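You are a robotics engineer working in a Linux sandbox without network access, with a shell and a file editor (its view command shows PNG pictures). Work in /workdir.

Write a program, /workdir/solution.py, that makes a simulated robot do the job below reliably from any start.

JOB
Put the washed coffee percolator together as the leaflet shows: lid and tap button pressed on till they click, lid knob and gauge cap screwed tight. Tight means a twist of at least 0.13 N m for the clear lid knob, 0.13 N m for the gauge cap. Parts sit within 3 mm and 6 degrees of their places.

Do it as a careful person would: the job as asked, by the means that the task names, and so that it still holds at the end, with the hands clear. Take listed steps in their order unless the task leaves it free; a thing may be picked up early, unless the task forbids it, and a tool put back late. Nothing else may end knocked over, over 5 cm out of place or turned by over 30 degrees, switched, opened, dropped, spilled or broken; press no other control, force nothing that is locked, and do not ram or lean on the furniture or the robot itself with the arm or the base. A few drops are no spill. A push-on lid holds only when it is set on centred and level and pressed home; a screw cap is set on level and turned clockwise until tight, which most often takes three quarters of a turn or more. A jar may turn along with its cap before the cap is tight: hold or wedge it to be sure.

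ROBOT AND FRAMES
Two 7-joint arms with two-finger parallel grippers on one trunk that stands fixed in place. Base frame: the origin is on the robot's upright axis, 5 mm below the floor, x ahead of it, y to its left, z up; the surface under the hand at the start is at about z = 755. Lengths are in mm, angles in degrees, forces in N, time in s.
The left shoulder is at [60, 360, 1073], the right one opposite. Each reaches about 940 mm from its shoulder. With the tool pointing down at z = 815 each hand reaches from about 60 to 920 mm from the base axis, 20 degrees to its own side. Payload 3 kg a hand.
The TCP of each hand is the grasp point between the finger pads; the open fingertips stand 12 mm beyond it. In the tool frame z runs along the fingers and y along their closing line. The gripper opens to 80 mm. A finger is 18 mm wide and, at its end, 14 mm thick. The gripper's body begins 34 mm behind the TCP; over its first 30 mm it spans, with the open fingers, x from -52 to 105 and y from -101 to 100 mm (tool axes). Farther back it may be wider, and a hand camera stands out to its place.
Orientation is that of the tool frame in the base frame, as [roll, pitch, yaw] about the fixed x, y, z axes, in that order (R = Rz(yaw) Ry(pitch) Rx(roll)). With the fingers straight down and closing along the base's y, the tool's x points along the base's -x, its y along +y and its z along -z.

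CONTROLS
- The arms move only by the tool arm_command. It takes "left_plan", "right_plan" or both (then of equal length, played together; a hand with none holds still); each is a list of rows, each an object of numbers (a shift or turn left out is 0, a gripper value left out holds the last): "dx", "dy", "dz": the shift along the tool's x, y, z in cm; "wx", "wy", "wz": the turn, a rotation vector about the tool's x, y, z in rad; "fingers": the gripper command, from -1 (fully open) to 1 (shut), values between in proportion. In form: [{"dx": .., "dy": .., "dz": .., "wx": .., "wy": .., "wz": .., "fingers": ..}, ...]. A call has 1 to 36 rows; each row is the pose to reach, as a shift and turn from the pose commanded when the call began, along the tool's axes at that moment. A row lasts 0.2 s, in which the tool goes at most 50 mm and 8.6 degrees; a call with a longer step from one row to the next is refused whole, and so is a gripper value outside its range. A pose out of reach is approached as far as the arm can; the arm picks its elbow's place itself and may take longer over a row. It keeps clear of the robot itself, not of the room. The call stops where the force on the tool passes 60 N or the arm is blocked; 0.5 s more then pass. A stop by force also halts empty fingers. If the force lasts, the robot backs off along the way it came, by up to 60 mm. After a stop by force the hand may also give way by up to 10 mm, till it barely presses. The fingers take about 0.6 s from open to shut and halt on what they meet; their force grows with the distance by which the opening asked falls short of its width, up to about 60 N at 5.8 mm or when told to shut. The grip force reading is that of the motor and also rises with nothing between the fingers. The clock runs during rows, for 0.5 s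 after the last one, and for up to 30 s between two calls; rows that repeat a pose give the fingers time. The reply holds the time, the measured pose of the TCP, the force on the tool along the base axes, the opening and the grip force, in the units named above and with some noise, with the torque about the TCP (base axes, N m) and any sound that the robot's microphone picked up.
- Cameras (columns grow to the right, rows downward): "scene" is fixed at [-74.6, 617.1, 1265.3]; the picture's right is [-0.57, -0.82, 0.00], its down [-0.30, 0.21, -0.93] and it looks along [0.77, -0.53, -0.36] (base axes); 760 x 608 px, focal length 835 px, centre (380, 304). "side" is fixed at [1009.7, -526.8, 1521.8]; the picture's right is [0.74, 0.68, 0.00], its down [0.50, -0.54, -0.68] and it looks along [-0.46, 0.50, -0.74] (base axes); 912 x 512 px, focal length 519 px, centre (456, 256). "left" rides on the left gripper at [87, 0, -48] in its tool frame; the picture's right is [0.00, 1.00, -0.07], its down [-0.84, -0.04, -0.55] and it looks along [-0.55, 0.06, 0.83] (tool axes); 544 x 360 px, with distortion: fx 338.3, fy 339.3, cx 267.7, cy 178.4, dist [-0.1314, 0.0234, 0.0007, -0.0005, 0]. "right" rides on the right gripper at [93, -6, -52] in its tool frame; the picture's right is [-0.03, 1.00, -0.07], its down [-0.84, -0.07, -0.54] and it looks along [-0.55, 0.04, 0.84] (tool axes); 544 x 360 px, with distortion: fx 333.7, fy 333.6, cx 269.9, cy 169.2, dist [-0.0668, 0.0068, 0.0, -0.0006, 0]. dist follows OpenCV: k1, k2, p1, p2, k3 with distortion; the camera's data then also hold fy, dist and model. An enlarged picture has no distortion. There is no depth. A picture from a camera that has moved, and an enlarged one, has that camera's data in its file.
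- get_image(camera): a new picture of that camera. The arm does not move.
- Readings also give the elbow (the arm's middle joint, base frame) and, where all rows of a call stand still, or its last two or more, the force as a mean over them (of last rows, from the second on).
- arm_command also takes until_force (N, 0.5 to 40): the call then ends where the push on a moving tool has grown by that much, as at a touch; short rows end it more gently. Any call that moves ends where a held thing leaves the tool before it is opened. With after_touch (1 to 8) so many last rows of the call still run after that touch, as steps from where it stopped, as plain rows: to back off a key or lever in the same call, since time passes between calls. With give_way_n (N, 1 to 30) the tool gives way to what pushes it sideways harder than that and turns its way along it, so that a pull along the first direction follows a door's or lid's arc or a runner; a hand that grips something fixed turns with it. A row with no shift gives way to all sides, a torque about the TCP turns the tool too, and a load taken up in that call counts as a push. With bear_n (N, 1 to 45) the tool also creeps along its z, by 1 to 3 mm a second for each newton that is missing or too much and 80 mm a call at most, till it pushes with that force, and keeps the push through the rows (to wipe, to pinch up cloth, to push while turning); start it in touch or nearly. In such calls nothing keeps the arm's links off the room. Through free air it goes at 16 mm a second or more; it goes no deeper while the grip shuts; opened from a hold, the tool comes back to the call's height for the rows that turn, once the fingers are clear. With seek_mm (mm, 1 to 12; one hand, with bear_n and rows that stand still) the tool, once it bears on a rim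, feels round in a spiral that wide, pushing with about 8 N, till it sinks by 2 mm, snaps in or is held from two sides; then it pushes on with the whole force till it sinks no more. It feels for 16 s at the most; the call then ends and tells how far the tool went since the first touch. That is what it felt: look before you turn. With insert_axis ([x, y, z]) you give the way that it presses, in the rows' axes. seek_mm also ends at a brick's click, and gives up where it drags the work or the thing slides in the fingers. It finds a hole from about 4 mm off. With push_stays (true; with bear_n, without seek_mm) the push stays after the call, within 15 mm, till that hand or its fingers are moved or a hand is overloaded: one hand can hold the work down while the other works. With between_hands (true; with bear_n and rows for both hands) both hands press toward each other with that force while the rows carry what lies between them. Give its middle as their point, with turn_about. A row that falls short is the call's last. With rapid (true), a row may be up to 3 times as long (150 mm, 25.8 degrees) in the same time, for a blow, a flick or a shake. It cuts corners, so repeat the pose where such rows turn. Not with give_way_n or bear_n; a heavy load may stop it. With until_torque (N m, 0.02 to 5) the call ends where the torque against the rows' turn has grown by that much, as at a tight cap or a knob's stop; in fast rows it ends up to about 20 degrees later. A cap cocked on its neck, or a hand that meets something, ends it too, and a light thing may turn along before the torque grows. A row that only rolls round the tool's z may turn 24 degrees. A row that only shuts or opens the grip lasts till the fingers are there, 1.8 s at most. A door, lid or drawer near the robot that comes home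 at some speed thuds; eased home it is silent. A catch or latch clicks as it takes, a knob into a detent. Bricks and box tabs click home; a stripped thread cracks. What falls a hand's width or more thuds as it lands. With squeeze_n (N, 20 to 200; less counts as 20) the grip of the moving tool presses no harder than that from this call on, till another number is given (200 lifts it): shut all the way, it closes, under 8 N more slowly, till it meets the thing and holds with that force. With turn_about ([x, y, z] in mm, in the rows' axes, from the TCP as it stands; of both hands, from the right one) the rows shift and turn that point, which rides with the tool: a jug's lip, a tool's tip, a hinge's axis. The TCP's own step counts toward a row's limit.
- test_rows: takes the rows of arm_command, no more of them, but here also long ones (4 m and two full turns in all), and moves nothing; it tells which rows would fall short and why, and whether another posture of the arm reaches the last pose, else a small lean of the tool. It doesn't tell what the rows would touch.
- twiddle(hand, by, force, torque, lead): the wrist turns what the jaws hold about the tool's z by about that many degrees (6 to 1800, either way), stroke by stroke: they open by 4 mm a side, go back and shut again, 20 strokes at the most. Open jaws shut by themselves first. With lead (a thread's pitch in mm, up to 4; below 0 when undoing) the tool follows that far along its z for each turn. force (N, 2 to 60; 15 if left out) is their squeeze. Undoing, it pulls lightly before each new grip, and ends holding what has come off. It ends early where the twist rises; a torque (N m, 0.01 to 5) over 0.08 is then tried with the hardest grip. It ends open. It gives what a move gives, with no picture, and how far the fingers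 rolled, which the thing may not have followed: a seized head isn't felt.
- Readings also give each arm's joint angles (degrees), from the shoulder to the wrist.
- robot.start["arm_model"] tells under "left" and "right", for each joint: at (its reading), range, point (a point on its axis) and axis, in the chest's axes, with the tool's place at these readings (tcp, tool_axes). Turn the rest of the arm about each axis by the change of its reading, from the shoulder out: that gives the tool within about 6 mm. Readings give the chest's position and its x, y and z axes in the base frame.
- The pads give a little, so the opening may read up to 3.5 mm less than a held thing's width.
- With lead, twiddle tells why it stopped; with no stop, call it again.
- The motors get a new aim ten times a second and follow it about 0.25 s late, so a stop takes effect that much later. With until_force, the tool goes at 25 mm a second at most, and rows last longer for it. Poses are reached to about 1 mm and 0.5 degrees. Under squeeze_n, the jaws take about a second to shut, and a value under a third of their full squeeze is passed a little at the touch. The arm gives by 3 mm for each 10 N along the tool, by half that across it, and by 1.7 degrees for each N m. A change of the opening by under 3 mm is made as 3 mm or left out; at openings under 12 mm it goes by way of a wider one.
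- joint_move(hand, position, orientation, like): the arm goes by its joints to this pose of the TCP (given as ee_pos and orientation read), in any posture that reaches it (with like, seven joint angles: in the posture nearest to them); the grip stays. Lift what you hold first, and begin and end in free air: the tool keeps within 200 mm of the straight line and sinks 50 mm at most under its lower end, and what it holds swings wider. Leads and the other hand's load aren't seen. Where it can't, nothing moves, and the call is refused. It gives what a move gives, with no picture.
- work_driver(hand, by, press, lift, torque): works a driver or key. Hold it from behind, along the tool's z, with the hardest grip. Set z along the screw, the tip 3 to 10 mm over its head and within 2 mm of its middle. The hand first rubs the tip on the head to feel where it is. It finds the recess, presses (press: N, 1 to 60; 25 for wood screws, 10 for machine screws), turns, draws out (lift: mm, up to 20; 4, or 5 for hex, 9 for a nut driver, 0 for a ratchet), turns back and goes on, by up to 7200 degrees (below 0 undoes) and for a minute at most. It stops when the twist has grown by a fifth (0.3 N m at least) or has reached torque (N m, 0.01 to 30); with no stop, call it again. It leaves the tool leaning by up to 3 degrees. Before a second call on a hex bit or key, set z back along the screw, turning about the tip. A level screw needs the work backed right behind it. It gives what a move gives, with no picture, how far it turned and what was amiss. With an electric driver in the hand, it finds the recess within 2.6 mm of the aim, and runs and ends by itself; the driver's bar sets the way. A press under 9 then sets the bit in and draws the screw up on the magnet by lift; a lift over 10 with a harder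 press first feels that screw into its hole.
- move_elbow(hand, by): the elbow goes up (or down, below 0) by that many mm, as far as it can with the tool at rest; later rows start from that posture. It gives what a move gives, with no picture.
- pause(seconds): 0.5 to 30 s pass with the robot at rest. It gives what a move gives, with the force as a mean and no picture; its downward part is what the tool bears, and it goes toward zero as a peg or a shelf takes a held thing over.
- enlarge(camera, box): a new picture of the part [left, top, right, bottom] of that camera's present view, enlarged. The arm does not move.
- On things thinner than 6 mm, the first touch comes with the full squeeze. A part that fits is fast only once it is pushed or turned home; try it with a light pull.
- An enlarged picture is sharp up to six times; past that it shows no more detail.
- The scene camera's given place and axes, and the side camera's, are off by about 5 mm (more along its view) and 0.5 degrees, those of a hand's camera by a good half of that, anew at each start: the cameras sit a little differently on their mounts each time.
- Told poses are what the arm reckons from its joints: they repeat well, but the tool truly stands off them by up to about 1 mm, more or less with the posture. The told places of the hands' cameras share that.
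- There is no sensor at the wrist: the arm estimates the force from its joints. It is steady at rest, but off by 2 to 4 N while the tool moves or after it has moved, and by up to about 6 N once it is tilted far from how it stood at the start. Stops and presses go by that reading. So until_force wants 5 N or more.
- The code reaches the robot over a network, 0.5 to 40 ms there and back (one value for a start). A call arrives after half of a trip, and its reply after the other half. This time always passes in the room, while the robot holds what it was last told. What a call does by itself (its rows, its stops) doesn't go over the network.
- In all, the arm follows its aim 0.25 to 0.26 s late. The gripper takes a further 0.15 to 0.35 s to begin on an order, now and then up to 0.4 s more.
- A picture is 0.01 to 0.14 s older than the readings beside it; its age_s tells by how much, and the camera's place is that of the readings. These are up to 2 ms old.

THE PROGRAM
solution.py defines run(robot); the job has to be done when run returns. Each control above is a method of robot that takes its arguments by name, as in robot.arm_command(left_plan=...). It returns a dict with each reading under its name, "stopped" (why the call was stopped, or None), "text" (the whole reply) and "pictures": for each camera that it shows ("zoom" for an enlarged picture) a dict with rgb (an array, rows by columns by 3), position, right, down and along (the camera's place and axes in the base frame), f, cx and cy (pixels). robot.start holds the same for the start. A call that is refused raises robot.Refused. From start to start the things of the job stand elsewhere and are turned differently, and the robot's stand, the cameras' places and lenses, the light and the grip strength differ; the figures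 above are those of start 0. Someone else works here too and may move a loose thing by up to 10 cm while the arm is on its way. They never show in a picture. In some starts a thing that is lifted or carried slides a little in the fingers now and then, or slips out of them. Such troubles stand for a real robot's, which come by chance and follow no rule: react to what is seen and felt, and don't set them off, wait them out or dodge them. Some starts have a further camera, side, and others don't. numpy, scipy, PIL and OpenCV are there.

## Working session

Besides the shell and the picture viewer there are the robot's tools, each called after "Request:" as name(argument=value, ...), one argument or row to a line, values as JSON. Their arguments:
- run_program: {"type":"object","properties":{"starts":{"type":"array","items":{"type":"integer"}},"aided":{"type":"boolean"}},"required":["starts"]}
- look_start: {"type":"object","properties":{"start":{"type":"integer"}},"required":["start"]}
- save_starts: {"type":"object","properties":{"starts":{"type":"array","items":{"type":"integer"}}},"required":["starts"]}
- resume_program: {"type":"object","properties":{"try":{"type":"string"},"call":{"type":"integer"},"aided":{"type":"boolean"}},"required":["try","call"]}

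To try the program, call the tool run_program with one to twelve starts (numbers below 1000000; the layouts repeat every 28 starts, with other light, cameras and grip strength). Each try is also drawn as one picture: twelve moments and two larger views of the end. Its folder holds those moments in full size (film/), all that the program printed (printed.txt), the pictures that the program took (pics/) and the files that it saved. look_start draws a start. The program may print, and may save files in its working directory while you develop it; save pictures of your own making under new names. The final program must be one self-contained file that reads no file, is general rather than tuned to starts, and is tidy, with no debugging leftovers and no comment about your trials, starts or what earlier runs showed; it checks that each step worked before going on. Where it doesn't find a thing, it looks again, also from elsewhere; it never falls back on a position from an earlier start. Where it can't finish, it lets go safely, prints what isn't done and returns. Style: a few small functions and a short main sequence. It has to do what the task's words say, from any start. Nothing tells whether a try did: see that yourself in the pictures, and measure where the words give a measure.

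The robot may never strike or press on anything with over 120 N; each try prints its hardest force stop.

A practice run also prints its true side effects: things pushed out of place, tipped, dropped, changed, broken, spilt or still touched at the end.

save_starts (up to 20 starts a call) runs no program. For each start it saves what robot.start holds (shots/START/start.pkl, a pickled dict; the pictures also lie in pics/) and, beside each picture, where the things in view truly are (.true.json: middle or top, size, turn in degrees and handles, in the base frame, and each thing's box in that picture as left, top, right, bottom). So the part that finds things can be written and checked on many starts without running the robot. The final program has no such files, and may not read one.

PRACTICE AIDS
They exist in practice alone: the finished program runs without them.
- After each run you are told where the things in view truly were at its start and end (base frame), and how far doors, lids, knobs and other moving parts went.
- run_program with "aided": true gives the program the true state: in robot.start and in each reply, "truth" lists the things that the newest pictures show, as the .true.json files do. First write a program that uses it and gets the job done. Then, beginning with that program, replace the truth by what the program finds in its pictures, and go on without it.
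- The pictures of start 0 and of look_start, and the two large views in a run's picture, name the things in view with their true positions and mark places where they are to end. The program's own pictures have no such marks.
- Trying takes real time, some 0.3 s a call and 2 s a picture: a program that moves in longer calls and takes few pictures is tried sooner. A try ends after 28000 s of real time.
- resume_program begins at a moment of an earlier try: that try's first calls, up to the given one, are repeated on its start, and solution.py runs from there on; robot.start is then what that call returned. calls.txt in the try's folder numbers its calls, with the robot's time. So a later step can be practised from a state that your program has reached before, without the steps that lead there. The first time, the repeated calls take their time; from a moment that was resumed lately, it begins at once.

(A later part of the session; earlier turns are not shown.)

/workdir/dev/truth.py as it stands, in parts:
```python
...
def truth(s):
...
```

```bash
cd /workdir && cat dev/dbg.py dev/off.py dev/e8.py dev/t2.py dev/t3.py dev/t6.py dev/truth.py
```

```text
# ---------------- dev instrumentation
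import pickle, time
np.set_printoptions(precision=2, suppress=True, linewidth=200)
TRUTH={}; TRAYS={}
class Spy:
    def __init__(s,robot):
        s.robot=robot; s.start=robot.start; s.Refused=robot.Refused; s.n=0; s.see(robot.start)
    def see(s,r):
        for t in r.get('truth') or []:
            TRUTH[t['name']]=t
            if 'parts tray' in t['name']: TRAYS[round(t['size'][2])>19]=t
    def __getattr__(s,name):
        def call(**k):
            r=getattr(s.robot,name)(**k); s.n+=1; s.see(r); return r
        return call
def say(h,tag=''):
    r=h.reply; extra=[l for l in r['text'].split('\n') if not l.startswith(('left_','right_','chest','t:','stops so')) and 'joints allow' not in l]
    print('#%d'%h.robot.n,tag,'t',r['t'],h.at,'yaw %.1f'%wrap(r[h.side+'_orientation'][2]-180),'F',h.force,'T',r[h.side+'_ft_torque'],'w',h.width,r[h.side+'_grasp_force'],[e[:70] if e.startswith('stopped in') else e for e in extra] or '')
def get(n): return [v for k,v in TRUTH.items() if k.endswith(n)][0]
def tru(*names):
    for n in names:
        t=get(n); print('   true',n[-8:],*[v for k,v in t.items() if k not in('name','box','size')],end=';')
    print()
import sys,glob,pickle,time; sys.path.insert(0,'dev')
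for f in sorted(glob.glob('src/[a-e]_*.py')): exec(open(f).read())
from truth import SHORT
from vis0 import sheet
np.set_printoptions(precision=2, suppress=True, linewidth=200)
class FH:
    def __init__(s,side): s.side=side; s.mount=np.eye(4); s.bias=np.zeros(3)
RUNS=sorted(glob.glob('runs/01[34]*/survey.pkl'),key=lambda f:int(f.split('start')[1].split('/')[0]))
def load(f):
    D,T,TR=pickle.load(open(f,'rb')); H={s:FH(s) for s in('left','right')}; V=[]
    for side,tag,p in D: v=View(p,H[side]); v.tag=tag; V.append(v)
    T={SHORT[k]:v for k,v in T.items() if k in SHORT}; T['trays']=TR
    p=T['pot']; S=T['S']=p['size'][2]/208.6; T['face']=p['yaw']-90; T['axis']=np.r_[(np.array(p['centre'])-25.4*S*heading(T['face']))[:2],p['foot_top_z'][0]]
    return int(f.split('start')[1].split('/')[0]),H,V,T
def paint(view,items,zoom=1):
    im=cv2.resize(view.rgb[...,::-1],None,fx=zoom,fy=zoom,interpolation=cv2.INTER_CUBIC)
    for shape,pose in items:
        for p in view.trace(view.outline(shape,view.camera@pose,8/zoom),view.camera@pose)[0]:
            if abs(p).max()<3000: cv2.circle(im,tuple(np.round(((p+.5)*zoom-.5)*16).astype(int).tolist()),14,(255,0,255),-1,cv2.LINE_AA,4)
    return im[::-1,::-1].copy()
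def loadcal(f):
    s,H,V,T=load(f); pot,M=pickle.load(open('dev/cal.pkl','rb'))[s]
    for k,h in H.items(): h.mount,h.bias=M[k]
    return s,H,V,T,pot,norm(pot[:3,0])
def run(robot):
    robot=Spy(robot); H=[Hand(robot,s) for s in('left','right')]; D=[]
    def snap(h,tag,box=(0,0,544,360)):
        D.append((h.side,tag,robot.enlarge(camera=h.side,box=list(box))['pictures']['zoom']))
    def go(h,g):
        h.move(g); e=norm(h.at-g[:3,3])
        if e>3: say(h,'SHORT %.0f'%e)
    for h in H: go(h,frame([380,h.sign*230,1250],attitude(-h.sign*28,7)))
    for h in H: snap(h,'first')
    t=TRUTH['coffee percolator']; face=t['yaw']-90; z0,z1=t['foot_top_z']
    C=np.array(t['centre'])-25.3*heading(face); C[2]=z1
    go(H[1],H[1].aimed(C-40*UP,55,15,480))
    for h in H:
        for a in [(-20,0,230),(20,30,220),(30,0,300,(.3*h.sign,-.2)),(30,-12,180),(90,0,230,(-.25*h.sign,0))]:
            go(h,h.aimed(C,*a)); v=h.look(C,115); D.append((h.side,'cal',dict(rgb=v.rgb,f=v.f,cx=v.centre[0]+.5,cy=v.centre[1]+.5,position=v.given[:3,3],right=v.given[:3,0],down=v.given[:3,1],along=v.given[:3,2])))
        M=C+[0,h.sign*235,-205]
        for a in [(10,-10,520),(80,-8,450)]:
            go(h,h.aimed(M,*a)); snap(h,'wide')
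            for b in[(0,0,300,198),(244,0,544,198),(0,162,300,360),(244,162,544,360)]: snap(h,'quad',b)
        go(h,h.aimed(C-40*UP,55,15,480)); v=h.look(C-40*UP,150); D.append((h.side,'watch',dict(rgb=v.rgb,f=v.f,cx=v.centre[0]+.5,cy=v.centre[1]+.5,position=v.given[:3,3],right=v.given[:3,0],down=v.given[:3,1],along=v.given[:3,2])))
    pickle.dump((D,TRUTH,TRAYS),open('survey.pkl','wb'))
exec(open('dev/off.py').read())
OUT={}
for f in RUNS:
    s,H,V,T=load(f); t0=time.time(); first=[v for v in V if v.tag=='first']
    spots=grid(range(380,860,5),range(-260,261,5),range(720,780,6))
    sc=sweep(first,BODY,np.eye(4),spots).mean(0); b=peaks(sc,spots,2,40)
    C=spots[b[0]]+208.6*UP; true=T['axis']+UP*208.6*T['S']
    print(s,'%.1fs'%(time.time()-t0),sc[b],C-true,end=' ')
    pose,fo=fit(first,RIM,frame(spots[b[0]]),[8,8,8,0,0,0],4); C=apply(pose,RIM.middle); print(C-true,fo)
    P=[]
    for h in H.values():
        W=[v for v in V if v.hand is h and v.tag in('cal','watch')]
        def un(x): return frame(C+10*x[:3],np.eye(3)*(1+.03*x[3]))@frame(-208.6*UP), frame(3*x[4:7],turn(.4*x[7:]))
        def scene(x):
            pot,m=un(x); return [(v,RIM,inv(v.given@m)@pot) for v in W]
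        x,fo=adjust(scene,10,10); pot,h.mount=un(x); P.append(pot)
    mid=np.mean(P,0)
    for h,p in zip(H.values(),P): h.bias=apply(mid,RIM.middle)-apply(p,RIM.middle)
    W=[v for v in V if v.tag in('cal','watch')]; A=np.arange(0,360,1.); S=mid[0,0]
    sc=sum(sweep(W,sh,mid,np.array([r*S*heading(a+a0) for a in A])).mean(0) for sh,r,a0 in[(GAUGE,97.4,42.8),(TAP,113,0)])
    b=peaks(sc,np.array([100*heading(a) for a in A]),2,25)
    print('     ',mid[:3,3]-T['axis'],'S %.3f %.3f'%(S,T['S']),'bias',h.bias,fo,'face',wrap(A[b[0]]-T['face']),sc[b])
    OUT[s]=(mid@frame(axes=turn(A[b[0]]*UP)),{k:(h.mount,h.bias) for k,h in H.items()})
pickle.dump(OUT,open('dev/cal.pkl','wb'))
exec(open('dev/off.py').read())
SH=dict(lid=LID,basket=BASKET,spreader=SPREADER,stem=STEM,tube=TUBE,button=BUTTON,knob=KNOB,cap=CAP,collar=COLLAR,socket=SOCKET,spring=SPRING)
print('   ',*['%-13s'%n for n in SH])
for f in RUNS[int(sys.argv[3])::2]:
    s,H,V,T,pot,S=loadcal(f); t0=time.time(); W=[v for v in V if v.tag in sys.argv[1].split(',')]
    spots=pot[:3,3]+grid(np.arange(-230,270,2),np.arange(-450,451,2),[4]); taken=[(pot[:3,3],76)]
    eyes=np.array([v.given[0,3]//5+v.given[1,3]//5*1000 for v in W])
    o=[]
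    for n,sh in SH.items():
        sp=spots[np.all([norm((spots-c)[:,:2],axis=1)>r+sh.radius-6 for c,r in taken],0)]
        sc=sweep(W,sh,frame(axes=S*np.eye(3)),sp); sc=np.array([sc[eyes==e].max(0) for e in set(eyes)]); sc=np.sort(sc,0)[-int(sys.argv[2]):].mean(0)
        if n=='button': sc=sc+np.max([v.colours(sp+UP*20)@[1,-1,0] for v in W],0).clip(0,.3)*(sc>.15)
        b=peaks(sc,sp,9)
        if n=='socket': T[n]=dict(centre=sp[b[0]],tilt=0); dd=norm(sp[b[0]][:2]-T['tube']['centre'][:2])
        d=norm(sp[:,:2]-T[n]['centre'][:2],axis=1)
        a=np.r_[sc[d<6],0].max(); rank=([i for i,k in enumerate(b) if d[k]<8]+[9])[0]
        if T[n]['tilt']<20: taken.append((np.array(T[n]['centre']),sh.radius))
        o.append('%.2f/%.2f %s'%(a,sc[d>20].max(),'#%d'%rank if rank else '  ')+('L' if T[n]['tilt']>20 else ' '))
    print('%3d'%s,*o,'%.0f %.0fs'%(dd,time.time()-t0),flush=True)
exec(open('dev/off.py').read())
ims=[]
for f in RUNS:
    s,H,V,T,pot,S=loadcal(f); W=[v for v in V if v.tag in('wide','first')]; c=pot[:3,3]
    xs,ys=np.arange(-320,360,2),np.arange(-520,520,2); spots=c+grid(xs,ys,[11])
    col=np.array([v.colours(spots) for v in W]); green=np.sort(col[...,1]-col[...,[0,2]].mean(-1),0)[-3].reshape(len(xs),-1)
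    g2=np.sort(np.minimum(col[...,1]-col[...,0],1.5*(col[...,1]-col[...,2])),0)[-3].reshape(len(xs),-1)
    mask=cv2.morphologyEx(np.uint8(g2>.04),cv2.MORPH_OPEN,np.ones((3,3))); im=cv2.cvtColor(np.uint8(np.clip(g2*1500+60,0,255)),8); o=[]
    for k in cv2.findContours(mask,cv2.RETR_EXTERNAL,cv2.CHAIN_APPROX_SIMPLE)[0]:
        if cv2.contourArea(k)>4000:
            r=cv2.minAreaRect(k); B=cv2.boxPoints(r); cv2.polylines(im,[np.int32(B)],True,(0,0,255)); P=c[:2]+2*B[:,::-1]+[xs[0],ys[0]]
            for t in T['trays'].values():
                if norm(P.mean(0)-t['centre'][:2])<90:
                    Q=(P-t['centre'][:2])@turn(UP*t['yaw'])[:2,:2]; e=abs(Q)-np.array(t['size'][:2])/2; o.append('%.1f..%.1f'%(e.min(),e.max()))
    ims.append(im[::-1,::-1].copy())
    W=[v for v in V if v.tag in('wide','first','cal','watch')]
    rows=grid([0],range(-170,171,10),[0],[0],[1],[0],[0]); sh=grid(np.arange(70,330,1.),[0],range(120,170,2)); A=np.arange(-12,12.1,.5)
    sc=np.array([np.mean([v.match(rows,frame(c,turn(a*UP)),sh) for v in W],0) for a in A]); i,j=np.unravel_index(sc.argmax(),sc.shape)
    tr=''
    if 'leaflet' in T:
        t=T['leaflet']; n=heading(t['yaw']+90); tr='true %.0f z %.0f a %.0f'%(((np.array(t['centre'])-c)@n-77.5)/n[0],t['foot_top_z'][0]-c[2],t['yaw']+90)
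    print(s,o,'ledge',sh[j],A[i],'%.2f %.2f'%(sc.max(),sc[:,abs(sh[:,0]-sh[j,0])>25].max()),tr,flush=True)
sheet(ims,4,w=400)
import json,numpy as np
SHORT={'coffee percolator':'pot','pump stem':'stem','basket spring':'spring','brass collar':'collar','coffee basket':'basket','spreader plate':'spreader','gauge tube':'tube','percolator lid':'lid','clear lid knob':'knob','gauge cap':'cap','tap button':'button','coffee percolator leaflet':'leaflet'}
def truth(s):
    T={'trays':{}}
    for c in('scene','side','left','right'):
        for t in json.load(open(f'/workdir/shots/{s%28}/pics/000_{c}.true.json'))['things']:
            if t['name'] in SHORT: T[SHORT[t['name']]]=t
            if 'tray' in t['name']: T['trays'][tuple(t['centre'])]=t
    p=T['pot']; S=p['size'][2]/208.6; a=np.radians(p['yaw']-90)
    T['axis']=np.r_[np.array(p['centre'][:2])-25.4*S*np.array([np.cos(a),np.sin(a)]),p['foot_top_z'][0]]; T['S']=S; T['face']=p['yaw']-90
    return T
```

```bash
cd /workdir && cat dev/e4.py dev/e7.py dev/t5.py dev/plan0.py dev/mont.py; ls runs; sed -n '/def sheet/,/^def /p' dev/vis0.py
```

```text
def calibrate(h,C):
    V=[]; s=-h.sign
    for yaw,lean,d,off in [(-30,0,230,(0,0)),(20,30,220,(0,0)),(30,0,300,(.3,-.2)),(30,-12,180,(0,0)),(90,0,230,(-.25,0))]:
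        h.move(h.aimed(C,s*yaw,lean,d,off)); V.append(h.look(C,90))
    def un(x): return frame(C+10*x[:3],np.eye(3)*(1+.03*x[3]))@frame(-208.6*UP), frame(3*x[4:7],turn(.4*x[7:]))
    def scene(x):
        pot,m=un(x); return [(v,RIM,inv(v.given@m)@pot) for v in V]
    x,f=adjust(scene,10,10); pot,h.mount=un(x); print(h.side,pot[:3,3],pot[0,0],3*x[4:7],.4*x[7:],f)
    h.move(frame([480,h.sign*330,1080],attitude(0)))
    return pot
def pick(h,name,shape,S,gz,width,safe,lean=0,sq=30,yaw=0):
    t=TRUTH[name]; pose=frame([*t['centre'][:2],t['foot_top_z'][0]],S*np.eye(3))
    def g(): return frame(apply(pose,gz*UP),attitude(yaw,lean))
    h.open(width+12); top=shifted(g(),UP*(safe-g()[2,3])); V=[]
    h.move(shifted(h.pose,UP*(safe-h.at[2])),top,shifted(g(),UP*130))
    rad=np.hypot(shape.radius,shape.height/4)+10
    V.append(h.look(apply(pose,UP*shape.height/2),rad)); h.move(shifted(g(),UP*40)); V.append(h.look(apply(pose,UP*shape.height*.6),rad))
    pose,f=fit(V,shape,pose,[3,3,3,0,0,0],8); print(name,pose[:3,3],f,t['centre'],t['foot_top_z'])
    h.move(shifted(g(),UP*25),g(),step=12); h.settle(g()); h.shut(sq); say(h,'gripped')
    held=inv(h.pose)@pose
    h.move(shifted(h.pose,UP*20),step=10,rest=0); h.move(shifted(h.pose,UP*(safe-h.at[2]))); say(h,'lifted')
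    return held
def inhand(h,shape,held):
    pose=h.pose@held; v=h.look(apply(pose,UP*shape.height*.4),np.hypot(shape.radius,shape.height/4)+8)
    p,f=fit([v],shape,pose,[1,.3,2,.5,3,0],about=h.pose); a=inv(h.pose)@p
    print('   inhand',held[:3,3],a[:3,3],a[:3,2],f)
def run(robot):
    robot=Spy(robot); L,R=Hand(robot,'left'),Hand(robot,'right')
    t=TRUTH['coffee percolator']; face=t['yaw']-90; z0,z1=t['foot_top_z']
    C=np.array(t['centre'])-25.3*heading(face); C[2]=z1
    for h in (R,L): h.move(frame([480,h.sign*330,1080],attitude(0)))
    potR=calibrate(R,C); pot=calibrate(L,C); S=pot[0,0]; rim=apply(pot,208.6*UP)[2]
    print('STATE',dict(potR=potR.tolist(),pot=pot.tolist(),L=L.mount.tolist(),R=R.mount.tolist(),face=face))
    def tool(base,held,yaw=0,lean=0):
        A=attitude(yaw,lean); return frame(base-A@held[:3,3],A)
    h=L
    for name,shape,gz,w,zin,zend in [('pump stem',STEM,151,10,56,34),('basket spring',SPRING,16,17,206,166),('brass collar',COLLAR,13.3,27,206,169),('coffee basket',BASKET,42,17,206,138),('spreader plate',SPREADER,16.5,21,206,178)]:
        safe=rim+gz+25
        held=pick(h,name,shape,S,gz,w,max(safe,rim+60))
        h.move(tool(apply(pot,UP*235),held)); inhand(h,shape,held)
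        g=tool(apply(pot,UP*zin),held); h.move(g,step=25); h.settle(g); say(h,'above')
        h.move(tool(apply(pot,UP*zend),held),step=4,until_force=6); say(h,'down'); print('   base z',(apply(inv(pot)@h.pose@held,0*UP)))
        h.open(w+10); h.move(shifted(h.pose,UP*(rim+120-h.at[2]))); h.move(shifted(h.pose,X*35)); h.look(apply(pot,UP*130),60); tru(name,'stem')
    h.move(frame([480,330,1080],attitude(0)))
    h=R; pot=potR
    held=pick(h,'percolator lid',LID,S,25,41,rim+70,sq=50)
    h.move(tool(apply(pot,UP*245),held)); inhand(h,LID,held)
    g=tool(apply(pot,UP*214),held); h.move(g,step=25); h.settle(g); say(h,'above')
    h.move(tool(apply(pot,UP*200),held),step=2,until_force=6); say(h,'down'); print('   base z',(apply(inv(pot)@h.pose@held,0*UP)))
    for i in range(8):
        h.move(shifted(h.pose,-UP*2),step=2); say(h,'press')
        if abs(h.force[2])>45 or 'click' in h.reply['text']: break
    h.open(60); h.move(shifted(h.pose,UP*80)); h.look(apply(pot,UP*220),80); tru('percolator lid','percolator')

    lid=h.pose
    held=pick(h,'clear lid knob',KNOB,S,15,37,rim+90,sq=30,yaw=-20)
    h.move(tool(apply(pot,UP*265),held)); inhand(h,KNOB,held)
    g=tool(apply(pot,UP*245),held); h.move(g,step=25); h.settle(g); say(h,'above')
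    h.move(tool(apply(pot,UP*226),held),step=2,until_force=6); say(h,'down'); print('   base z',(apply(inv(pot)@h.pose@held,0*UP))); h.look(apply(pot,UP*230),30); tru('knob')
    for i in range(6):
        h.note(robot.twiddle(hand='right',by=90,force=20,torque=.2,lead=2.5)); say(h,'twiddle'); tru('knob','percolator lid','percolator')
    print(h.reply.keys())
    h.open(60); h.move(shifted(h.pose,UP*80)); h.look(apply(pot,UP*230),40)
    held=pick(h,'gauge tube',TUBE,S,126,12,rim+150,sq=25)
    def site(shape,r,a,yaw,z):
        p=pot@frame(r*heading(face+a)); V=[]
        for dy,lean in[(-25,0),(20,20)]:
            h.move(h.aimed(apply(p,UP*z),yaw+dy,lean,300,(0,-.35))); V.append(h.look(apply(p,UP*(z-10)),28))
        p2,f=fit(V,shape,p,[3,3,1,0,0,0],12); print('site',p[:3,3],p2[:3,3],f); return p2
    gy=wrap(face+42.8+180); G=site(GAUGE,97.4,42.8,gy,179)
    h.move(tool(apply(G,UP*215),held,gy)); inhand(h,TUBE,held)
    g=tool(apply(G,UP*185),held,gy); h.move(g,step=25); h.settle(g); say(h,'above'); h.look(apply(G,UP*180),20)
    h.move(tool(apply(G,UP*50),held,gy),step=5,until_force=7); say(h,'down'); print('   base z',(apply(inv(G)@h.pose@held,0*UP)));tru('tube')
    h.open(24); h.move(shifted(h.pose,UP*35)); say(h);tru('tube'); h.look(apply(G,UP*180),25); h.shut(30)
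    h.move(shifted(h.pose,-UP*40),step=3,until_force=8); say(h,'push'); tru('tube')
    h.move(shifted(h.pose,UP*80))
    held=pick(h,'gauge cap',CAP,S,23,27,rim+90,sq=30)
    h.move(tool(apply(G,UP*270),held,gy+25)); inhand(h,CAP,held)
    g=tool(apply(G,UP*200),held,gy+25); h.move(g,step=25); h.settle(g); say(h,'above')
    h.move(tool(apply(G,UP*168),held,gy+25),step=3,until_force=6); say(h,'down'); print('   base z',(apply(inv(G)@h.pose@held,0*UP))); h.look(apply(G,UP*175),25); tru('cap')
    for i in range(9):
        h.note(robot.twiddle(hand='right',by=50,force=20,torque=.2,lead=2.5)); say(h,'twiddle'); tru('cap','percolator')
    h.open(45); h.move(shifted(h.pose,UP*100)); h.look(apply(G,UP*180),30)
    held=pick(h,'tap button',BUTTON,S,18,25,rim+90,sq=40,lean=20)
    ty=wrap(face+180); T=site(TAP,113,0,ty,83)
    h.move(tool(apply(T,UP*120),held,ty,20)); inhand(h,BUTTON,held)
    g=tool(apply(T,UP*90),held,ty,20); h.move(g,step=25); h.settle(g); say(h,'above')
    h.move(tool(apply(T,UP*70),held,ty,20),step=2,until_force=6); say(h,'down'); print('   base z',(apply(inv(T)@h.pose@held,0*UP))); h.look(apply(T,UP*75),25);tru('button')
    for i in range(8):
        h.move(shifted(h.pose,-UP*1.5),step=2); say(h,'press'); tru('button','percolator')
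        if abs(h.force[2])>25 or 'click' in h.reply['text']: break
    h.open(40); h.move(h.pose@frame(-50*UP)); h.look(apply(T,UP*80),30); tru('button','percolator')
def roll(h,by,dz=0,rate=22,**k):
    n=int(abs(by)/rate)+1
    return h.command([dict(wz=float(np.radians(by)*i/n),dz=dz/10*i/n) for i in range(1,n+1)],**k)
def rel():
    print('    rel',wrap(get('knob')['yaw']-get('percolator lid')['yaw']),'lid',wrap(get('percolator lid')['yaw']-get('percolator')['yaw']),'pot',get('percolator')['yaw'],get('percolator lid')['centre'],get('knob')['foot_top_z'])
def run(robot):
    robot=Spy(robot); r=robot.pause(seconds=.5); robot.start=dict(r,pictures={s:robot.get_image(camera=s)['pictures'][s] for s in('left','right')})
    L,h=Hand(robot,'left'),Hand(robot,'right'); pot=np.array(STATE['potR']); L.mount=np.array(STATE['L']); h.mount=np.array(STATE['R'])
    say(h); rel(); h.open(46); roll(h,-160)
    face=get('percolator')['yaw']-90; p=pot@frame(113*heading(face)); ty=wrap(face+180)-15
    g=lambda: frame(apply(p,UP*66),attitude(ty,35))
    L.open(45); L.move(shifted(g(),UP*150+Y*150-X*50),g()@frame(-70*UP)); say(L,'pre'); V=[L.look(apply(p,UP*65),35)]
    L.move(g()@frame(-35*UP)); V.append(L.look(apply(p,UP*65),35))
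    p2,f=fit(V,TAP,p,[3,3,1,0,0,0],12); print('tap',p[:3,3],p2[:3,3],f); p=p2
    L.move(g(),step=12); L.settle(g()); L.shut(40); say(L,'hold'); rel()
    h.shut(40)
    for by,rate,tq in[(60,22,.3),(60,8,.3),(20,4,.3)]:
        roll(h,by,by/130,rate=rate,until_torque=tq); say(h,'roll %s'%tq); rel()
    h.open(46); roll(h,-40); L.open(45); L.move(g()@frame(-70*UP)); h.shut(40)
    for bear,tq in[(0,.15),(0,.2),(0,.25),(20,.3),(20,.45),(20,.6)]:
        if bear: h.command([{}]*3,bear_n=bear)
        roll(h,6,rate=2,until_torque=tq,**(dict(bear_n=bear) if bear else {})); say(h,'drag %s %s'%(bear,tq)); rel()
        if bear: h.command([{}]*3,bear_n=1)
        h.open(46); h.shut(40); say(h,'regrip')
    h.open(46); face=get('percolator')['yaw']-90; p=pot@frame(113*heading(face)); ty=wrap(face+180)-15
    L.move(g()@frame(-70*UP)); V=[L.look(apply(p,UP*65),35)]
    L.move(g()@frame(-35*UP)); V.append(L.look(apply(p,UP*65),35))
    p,f=fit(V,TAP,p,[3,3,1,0,0,0],20); print(f); L.move(g(),step=12); L.settle(g()); L.shut(60); h.shut(200)
    for tq in(.5,.8,1.2,2):
        roll(h,15,rate=3,until_torque=tq); say(h,'roll %s'%tq); rel(); h.open(46); h.shut(200)
    h.open(46); h.move(shifted(h.pose,UP*50)); L.open(45); L.move(g()@frame(-70*UP))
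exec(open('dev/off.py').read())
SH=dict(lid=LID,basket=BASKET,spreader=SPREADER,stem=STEM,tube=TUBE,button=BUTTON,knob=KNOB,cap=CAP,collar=COLLAR)
M=[SPRING,Shape([(0,0),(8.4,.5),(8.4,4),(8.4,7.5),(8.4,11),(8.4,14.5),(8.4,18.6),(6.8,18.6),(6.8,14.5),(6.8,11),(6.8,7.5),(6.8,1),(0,1)],range(1,11)),
   Shape([(0,0),(8.6,0),(8.6,18.6),(0,18.6)],[1,2])]
ims=[]
for f in RUNS[int(sys.argv[1])::2]:
    s,H,V,T,pot,S=loadcal(f); W=[v for v in V if v.tag=='quad']
    spots=pot[:3,3]+grid(np.arange(-230,270,2),np.arange(-450,451,2),[4]); taken=[(pot[:3,3],76)]+[(T[n]['centre'],sh.radius+30*(n=='tube')) for n,sh in SH.items() if T[n]['tilt']<20]
    eyes=np.array([v.given[0,3]//5+v.given[1,3]//5*1000 for v in W]); o=[]
    sp=spots[np.all([norm((spots-c)[:,:2],axis=1)>r+3 for c,r in taken],0)]; d=norm(sp[:,:2]-T['spring']['centre'][:2],axis=1)
    for sig in(6,16):
        for v in W:
            slopes = [norm(v.gx * nx + v.gy * ny, axis=2) for nx, ny, _ in map(heading, range(0, 180, 15))]
            maps = [v.strength(slopes[k], slopes[k - 6]) for k in range(12)]
            maps = np.float32([cv2.GaussianBlur(m, (0, 0), .8) - cv2.GaussianBlur(m, (0, 0), sig) for m in maps])
            v.ridges=np.pad(maps[:, 1:-1, 1:-1], ((0, 0), (1, 1), (1, 1)))
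        for sh in M:
            sc=sweep(W,sh,frame(axes=S*np.eye(3)),sp); raw=sc; sc=np.array([sc[eyes==e].max(0) for e in set(eyes)]); sc=np.sort(sc,0)
            for q in(sc[-2:].mean(0),sc[-2]):
                b=peaks(q,sp,9); rank=([i for i,k in enumerate(b) if d[k]<8]+[9])[0]
                o.append('%.2f/%.2f%s'%(q[d<6].max(),q[d>20].max(),'#%d'%rank if rank else '  '))
            if sig==16 and sh is M[1]:
                q=sc[-2:].mean(0); q[d<20]=0
                for k in peaks(q,sp,3):
                    v=W[raw[:,k].argmax()]; c=apply(v.camera,sp[k]+UP*9); r=int(v.f*40/c[2])
                    ims.append(cv2.resize(cv2.getRectSubPix(v.rgb,(2*r,2*r),tuple(map(float,v.pixels(c)))),(100,100))[::-1,::-1,::-1].copy())
    print('%3d'%s,*o,flush=True)
sheet(ims,12,'/tmp/m%s.png'%sys.argv[1])
import sys; sys.path.insert(0,'dev')
from truth import *
import cv2
from vis0 import sheet
k=.42
def P(p): return (int((650-p[1])*k),int((1020-p[0])*k))
ims=[]
for s in range(28):
    T=truth(s); im=np.full((int(850*k),int(1300*k),3),255,np.uint8)
    def rect(t,col):
        a=np.radians(t['yaw']); u=np.array([np.cos(a),np.sin(a)]); v=np.array([-u[1],u[0]]); c=np.array(t['centre'][:2])
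        cv2.polylines(im,[np.array([P(c+i*u*t['size'][0]/2+j*v*t['size'][1]/2) for i,j in[(1,1),(1,-1),(-1,-1),(-1,1)]])],True,col,1,cv2.LINE_AA)
    for t in T['trays'].values(): rect(t,(0,160,0))
    if 'leaflet' in T: rect(T['leaflet'],(200,0,0))
    for sg in(1,-1): cv2.circle(im,P((60,360*sg)),int(785*k),(210,210,210),1,cv2.LINE_AA)
    c=T['axis'][:2]; cv2.circle(im,P(c),int(74*k),0,1,cv2.LINE_AA)
    for r,a in[(113,0),(97,42.8),(90,90),(90,-90)]:
        a=np.radians(T['face']+a); cv2.circle(im,P(c+r*np.array([np.cos(a),np.sin(a)])),int(12*k),0,1,cv2.LINE_AA)
    for n,r,col in[('stem',19,(255,0,255)),('spring',8,(255,128,0)),('collar',13,(0,180,220)),('basket',50,(90,90,90)),('spreader',52,(160,160,160)),('lid',70,(90,90,90)),('knob',18,(200,200,0)),('tube',6,(255,0,255)),('cap',13,0),('button',12,(0,0,255))]:
        if n in T: cv2.circle(im,P(T[n]['centre']),int(r*k+.5),col,-1 if r<30 else 1,cv2.LINE_AA)
    cv2.putText(im,'%d  pot %d %d'%(s,*c),(4,16),0,.5,0,1,cv2.LINE_AA); cv2.rectangle(im,(0,0),im.shape[1::-1],0); ims.append(im)
sheet(ims[:15],3,'dev/m0.png'); sheet(ims[15:],3,'dev/m1.png')
import sys,cv2,numpy as np
# usage: mont.py out cols width files...
out,cols,w=sys.argv[1],int(sys.argv[2]),int(sys.argv[3])
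ims=[]
for f in sys.argv[4:]:
    im=cv2.imread(f); im=cv2.resize(im,(w,int(im.shape[0]*w/im.shape[1])),interpolation=cv2.INTER_AREA if w<im.shape[1] else cv2.INTER_CUBIC)
    p=f.split('/'); lab=(p[1][:14]+' ' if len(p)>2 else '')+p[-1][:-4]
    cv2.putText(im,lab,(3,12),0,0.42,(0,0,0),3);cv2.putText(im,lab,(3,12),0,0.42,(0,255,255),1); ims.append(im)
h=max(i.shape[0] for i in ims)
ims=[np.vstack([i,np.zeros((h-i.shape[0],w,3),np.uint8)]) for i in ims]
while len(ims)%cols: ims.append(np.zeros_like(ims[0]))
cv2.imwrite(out,np.vstack([np.hstack(ims[i:i+cols]) for i in range(0,len(ims),cols)]))
003_start1
004_start24
005_start24
006_start24
007_start24
008_start25
009_start11
010_start11
011_start11
012_start11
013_start13
013_start20
013_start6
013_start8
014_start12
014_start15
014_start16
014_start24
014_start25
014_start29
014_start31
014_start32
014_start37
014_start45
014_start46
014_start54
def sheet(ims,cols,fn='dev/m.png',w=None):
    if w: ims=[cv2.resize(i,(w,int(i.shape[0]*w/i.shape[1])),interpolation=cv2.INTER_AREA) for i in ims]
    H=max(i.shape[0] for i in ims);W=max(i.shape[1] for i in ims)
    ims=[cv2.copyMakeBorder(i,0,H-i.shape[0],0,W-i.shape[1],0) for i in ims]
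    while len(ims)%cols: ims.append(ims[0]*0)
    cv2.imwrite(fn,np.vstack([np.hstack(ims[i:i+cols]) for i in range(0,len(ims),cols)]))
```

View /workdir/start0/pics/000_scene.png

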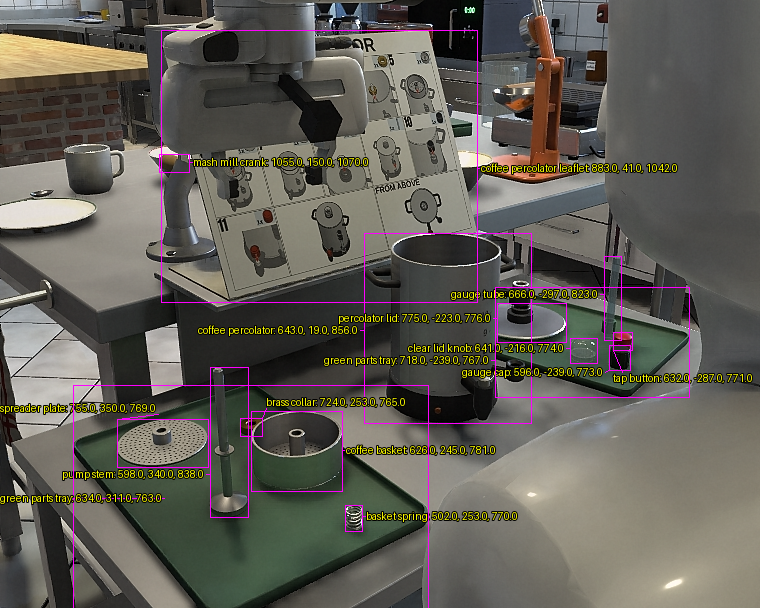

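View /workdir/dev/m1.png

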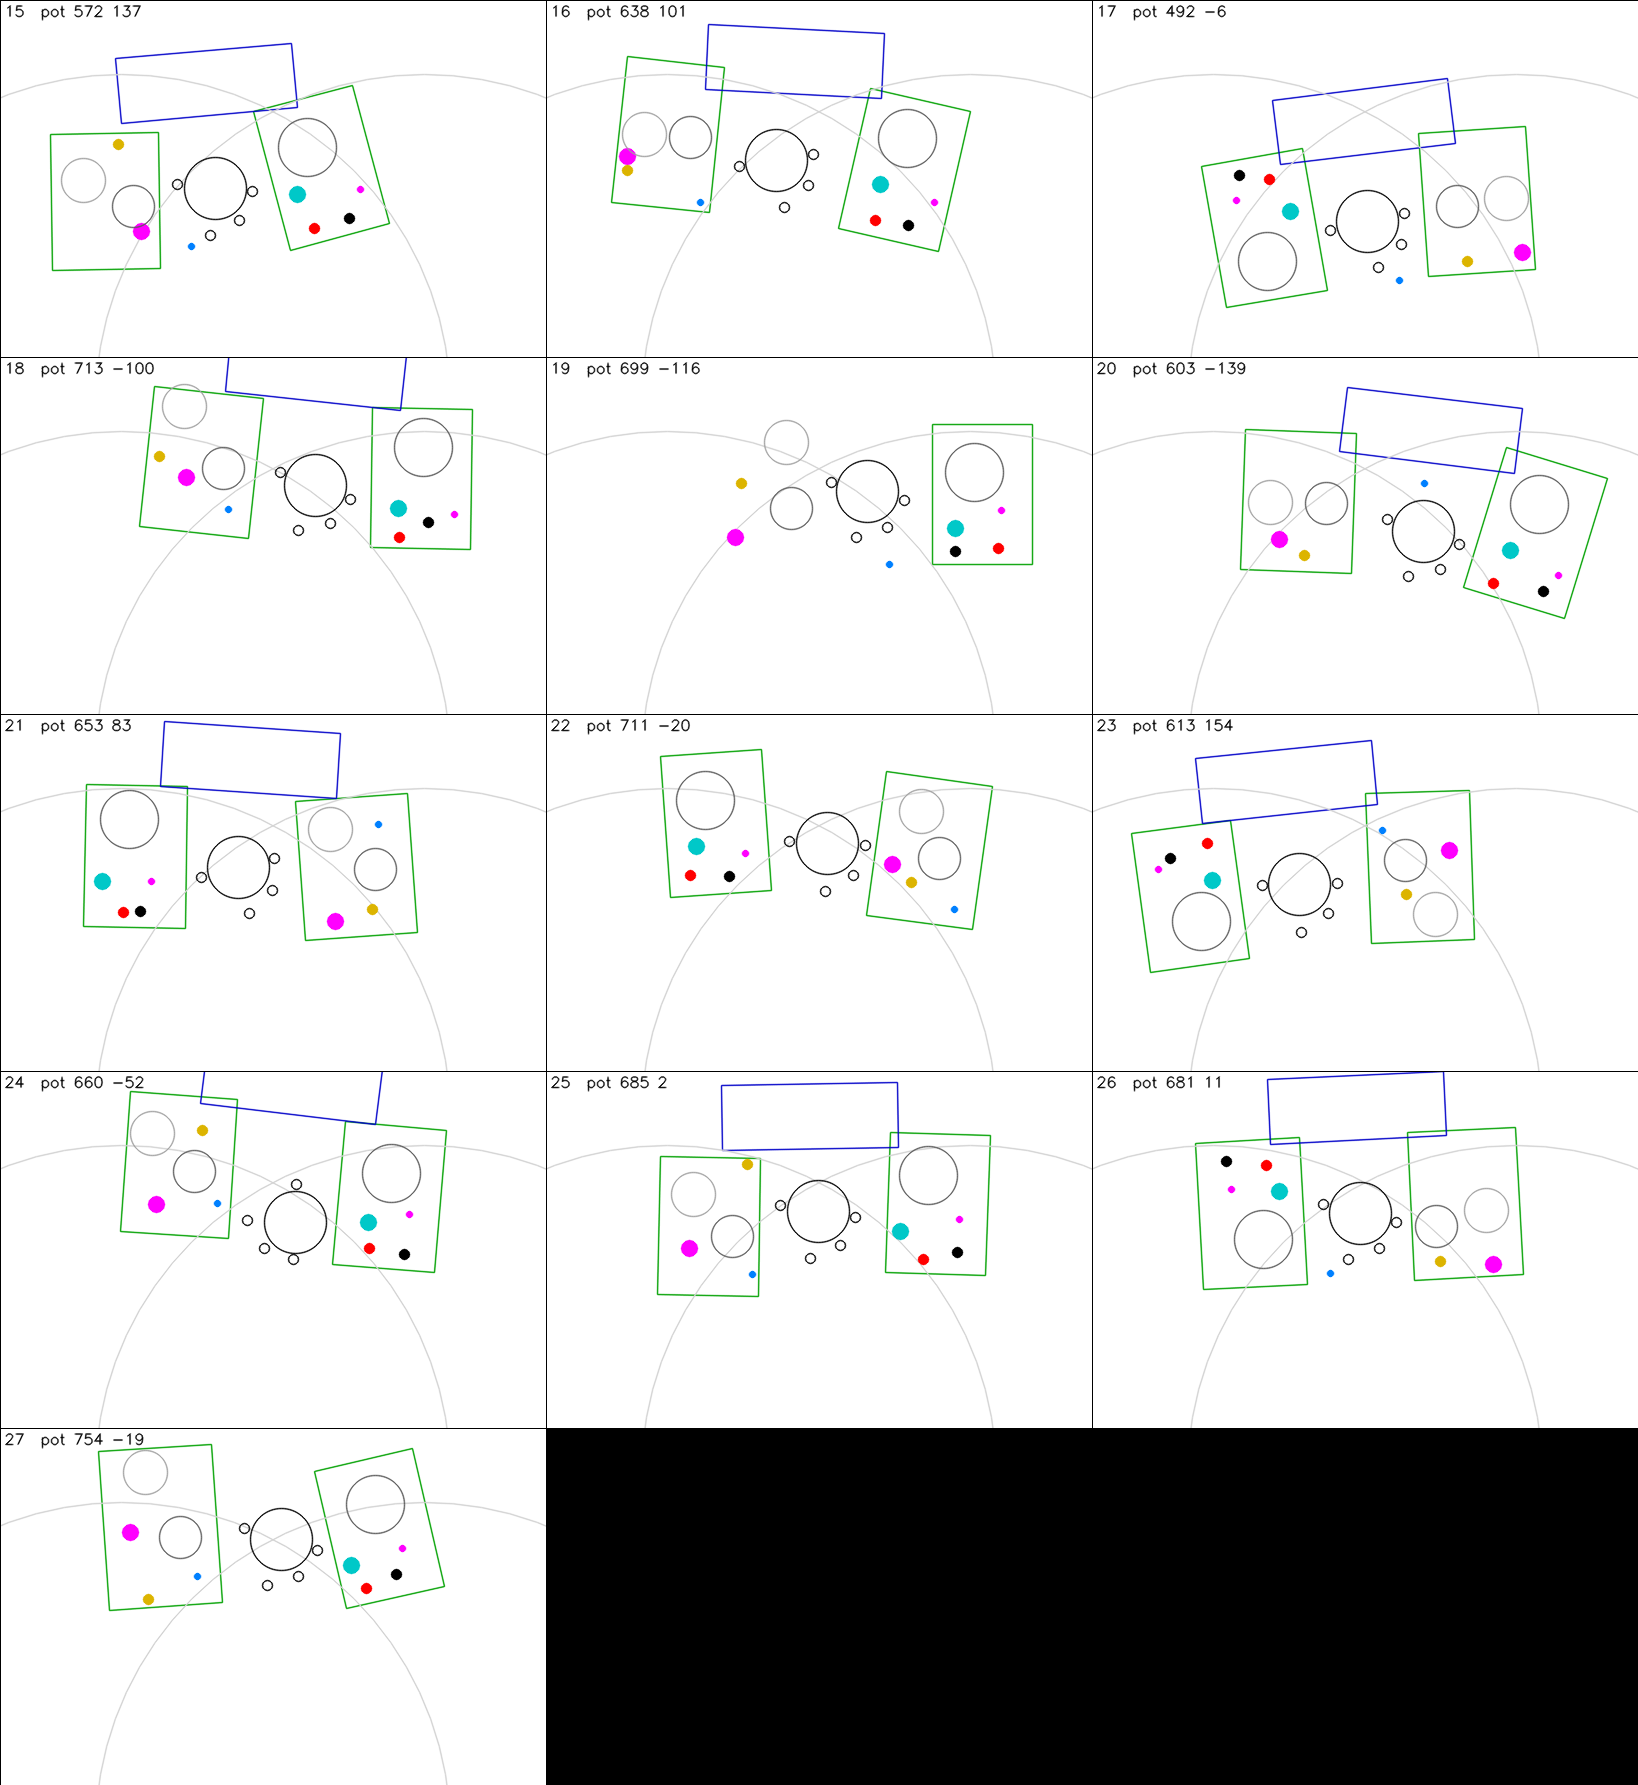

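```bash
cd /workdir && cut -c1-210 runs/012_start11/printed.txt | head -50; cat > /tmp/q.py <<'E'
import sys; sys.path.insert(0,'dev')
from truth import *
np.set_printoptions(precision=1,suppress=True,linewidth=200)
for n in 'stem spring collar basket spreader lid knob tube cap button'.split():
    A=np.array([np.array(truth(s)[n]['size'])/truth(s)['S'] for s in range(28) if n in truth(s)]); print(n,A.min(0),A.max(0))
A=np.array([t['size'] for s in range(28) for t in truth(s)['trays'].values()]); print(A[:12].tolist())
print([round(truth(s)['S'],3) for s in range(28)])
E
python3 /tmp/q.py
```

```text
#3  t 274.6 [577.5 116.2 994.4] yaw -80.0 F [ 0.1 -0.5  0. ] T [0.27, 0.02, 0.05] w 34.6 37.4 
    rel 94.0 lid -170.0 pot -92.0 [578.0, 116.0, 966.0] [976.0, 1004.0]
#7 pre t 283.0 [431.  131.1 877.5] yaw -17.0 F [-0.5  1.4 -0.6] T [-0.03, 0.03, -0.08] w 45.0 0.1 
tap [469.49 119.72 756.79] [469.62 119.97 756.64] [0.71 0.64]
#15 hold t 289.8 [469.7 119.4 820.8] yaw -17.0 F [-0.3  0.3  0.6] T [-0.11, -0.31, 0.2] w 22.1 37.0 
    rel 94.0 lid -170.0 pot -92.0 [578.0, 116.0, 966.0] [976.0, 1004.0]
#17 roll 0.3 t 292.7 [578.  115.5 994.6] yaw 19.9 F [ 0.9 -0.4  0.6] T [0.0, 0.23, -0.09] w 34.6 36.8 
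    rel 34.0 lid -170.0 pot -92.0 [578.0, 115.0, 966.0] [975.0, 1003.0]
#18 roll 0.3 t 294.1 [578.  115.3 994.5] yaw -2.0 F [ 1.7 -0.7  0.8] T [-0.04, 0.27, -0.04] w 34.6 37.2 ['stopped in row 4 (right hand): the torque grew by the amount asked; th']
    rel 13.0 lid -170.0 pot -92.0 [578.0, 115.0, 966.0] [975.0, 1003.0]
#19 roll 0.3 t 295.2 [578.  115.  994.3] yaw -6.1 F [0.5 0.2 0.8] T [-0.1, 0.31, -0.09] w 34.3 36.8 ['stopped in row 3 (right hand): the torque grew by the amount asked; th']
    rel 13.0 lid -170.0 pot -93.0 [578.0, 115.0, 966.0] [975.0, 1003.0]
#25 drag 0 0.15 t 303.1 [578.4 115.1 994.5] yaw 28.5 F [ 1.  -0.9  0.2] T [0.12, 0.13, -0.03] w 34.1 36.7 
    rel 12.0 lid -169.0 pot -99.0 [578.0, 115.0, 966.0] [975.0, 1003.0]
#27 regrip t 305.8 [578.4 115.1 994.5] yaw 28.0 F [ 0.4 -0.5  0.4] T [0.11, 0.06, -0.13] w 34.1 37.0 
#28 drag 0 0.2 t 307.5 [578.2 115.1 994.5] yaw 23.6 F [ 1.6 -0.8  0.5] T [0.18, 0.26, -0.06] w 34.1 36.8 ['stopped in row 4 (right hand): the torque grew by the amount asked; th']
    rel 13.0 lid -170.0 pot -103.0 [578.0, 115.0, 966.0] [975.0, 1003.0]
#30 regrip t 310.2 [578.2 115.1 994.5] yaw 23.7 F [ 2.  -0.5  0.4] T [0.16, 0.24, 0.02] w 34.1 37.3 
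#31 drag 0 0.25 t 311.5 [578.6 114.6 994.7] yaw 18.1 F [1.3 0.7 0.7] T [-0.05, 0.21, 0.1] w 34.1 37.6 
    rel 12.0 lid -169.0 pot -109.0 [578.0, 114.0, 966.0] [975.0, 1003.0]
#33 regrip t 313.9 [578.3 114.9 994.9] yaw 17.8 F [1.1 0.2 1.1] T [-0.04, 0.18, 0.11] w 34.1 37.0 
#35 drag 20 0.3 t 317.1 [578.6 116.7 994.7] yaw 12.5 F [ 1.4 -1.5 20. ] T [0.1, 0.23, 0.18] w 34.1 37.1 
    rel 11.0 lid -170.0 pot -112.0 [578.0, 116.0, 966.0] [975.0, 1003.0]
#38 regrip t 321.4 [578.3 115.4 992.9] yaw 11.8 F [ 1.  -0.9  0.1] T [0.23, 0.05, -0.21] w 34.3 37.1 
#40 drag 20 0.45 t 324.0 [579.1 116.4 993.1] yaw 8.7 F [2.2 0.1 1.2] T [-0.08, 0.19, 0.05] w 34.3 37.4 ['stopped in row 3 (right hand): the torque grew by the amount asked; th']
    rel 11.0 lid -171.0 pot -115.0 [579.0, 116.0, 966.0] [975.0, 1003.0]
#43 regrip t 328.2 [579.  116.4 993.1] yaw 8.7 F [1.3 0.1 0.8] T [-0.07, 0.19, 0.12] w 34.3 36.7 
#45 drag 20 0.6 t 330.6 [580.5 117.8 993. ] yaw 3.4 F [ 2.7  0.  19.3] T [-0.02, 0.3, 0.06] w 34.3 37.0 
    rel 10.0 lid -170.0 pot -120.0 [580.0, 118.0, 966.0] [975.0, 1003.0]
#48 regrip t 334.9 [579.5 116.5 992. ] yaw 3.0 F [1.6 0.3 2. ] T [-0.13, 0.2, -0.18] w 34.3 37.3 
[0.59 0.61]
#60 roll 0.5 t 347.4 [578.8 116.  992.2] yaw -0.5 F [ 0.8 -2.   0.7] T [-0.05, 0.33, -0.12] w 34.3 36.9 ['stopped in row 3 (right hand): the torque grew by the amount asked; th']
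    rel 12.0 lid -171.0 pot -122.0 [578.0, 116.0, 966.0] [975.0, 1003.0]
#63 roll 0.8 t 351.4 [579.3 114.9 992.1] yaw -5.5 F [ 1.5 -0.8  0.7] T [-0.01, 0.46, 0.04] w 34.3 37.1 ['stopped in row 4 (right hand): the torque grew by the amount asked; th']
    rel 12.0 lid -172.0 pot -123.0 [578.0, 115.0, 966.0] [975.0, 1003.0]
#66 roll 1.2 t 355.7 [580.2 113.5 992.1] yaw -19.8 F [ 0.  -4.3  1.6] T [0.01, 0.08, 0.36] w 34.6 37.7 
    rel 11.0 lid -174.0 pot -124.0 [576.0, 115.0, 967.0] [975.0, 1003.0]
#69 roll 2 t 361.6 [579.1 113.3 992.3] yaw -34.0 F [-1.2 -5.5  1.6] T [-0.02, 0.34, 0.76] w 34.3 35.5 
    rel 11.0 lid -176.0 pot -124.0 [577.0, 115.0, 967.0] [975.0, 1003.0]
stem [ 38.3  38.3 160.2] [ 39.2  39.2 161.7]
spring [16.6 16.6 19. ] [17.5 17.5 19.9]
collar [26.7 26.7  9.3] [27.7 27.7 10.2]
basket [100.3 100.3  42.1] [101.4 101.4  43.1]
spreader [104.3 104.3  17. ] [105.3 105.3  18. ]
lid [141.1 141.1  32.6] [142.2 142.2  33.4]
knob [36.3 36.3 28.7] [37.4 37.4 29.7]
tube [ 11.1  11.1 131.3] [ 12.2  12.2 132.5]
cap [26.7 26.7 26.7] [27.7 27.7 27.7]
button [24.7 24.7 21.8] [25.7 25.7 22.8]
[[233.0, 327.0, 23.0], [238.0, 353.0, 15.0], [264.0, 350.0, 14.0], [240.0, 336.0, 24.0], [251.0, 369.0, 13.0], [249.0, 348.0, 25.0], [243.0, 340.0, 24.0], [239.0, 335.0, 24.0], [267.0, 329.0, 14.0], [240.0, 337.0, 24.0], [236.0, 349.0, 14.0], [253.0, 323.0, 13.0]]
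[0.964, 0.988, 1.026, 1.002, 0.988, 0.992, 0.959, 1.002, 0.983, 0.997, 0.964, 0.964, 1.021, 0.997, 1.012, 1.002, 1.007, 1.012, 0.978, 0.983, 1.031, 0.997, 0.988, 0.978, 1.002, 0.978, 1.026, 0.992]
```

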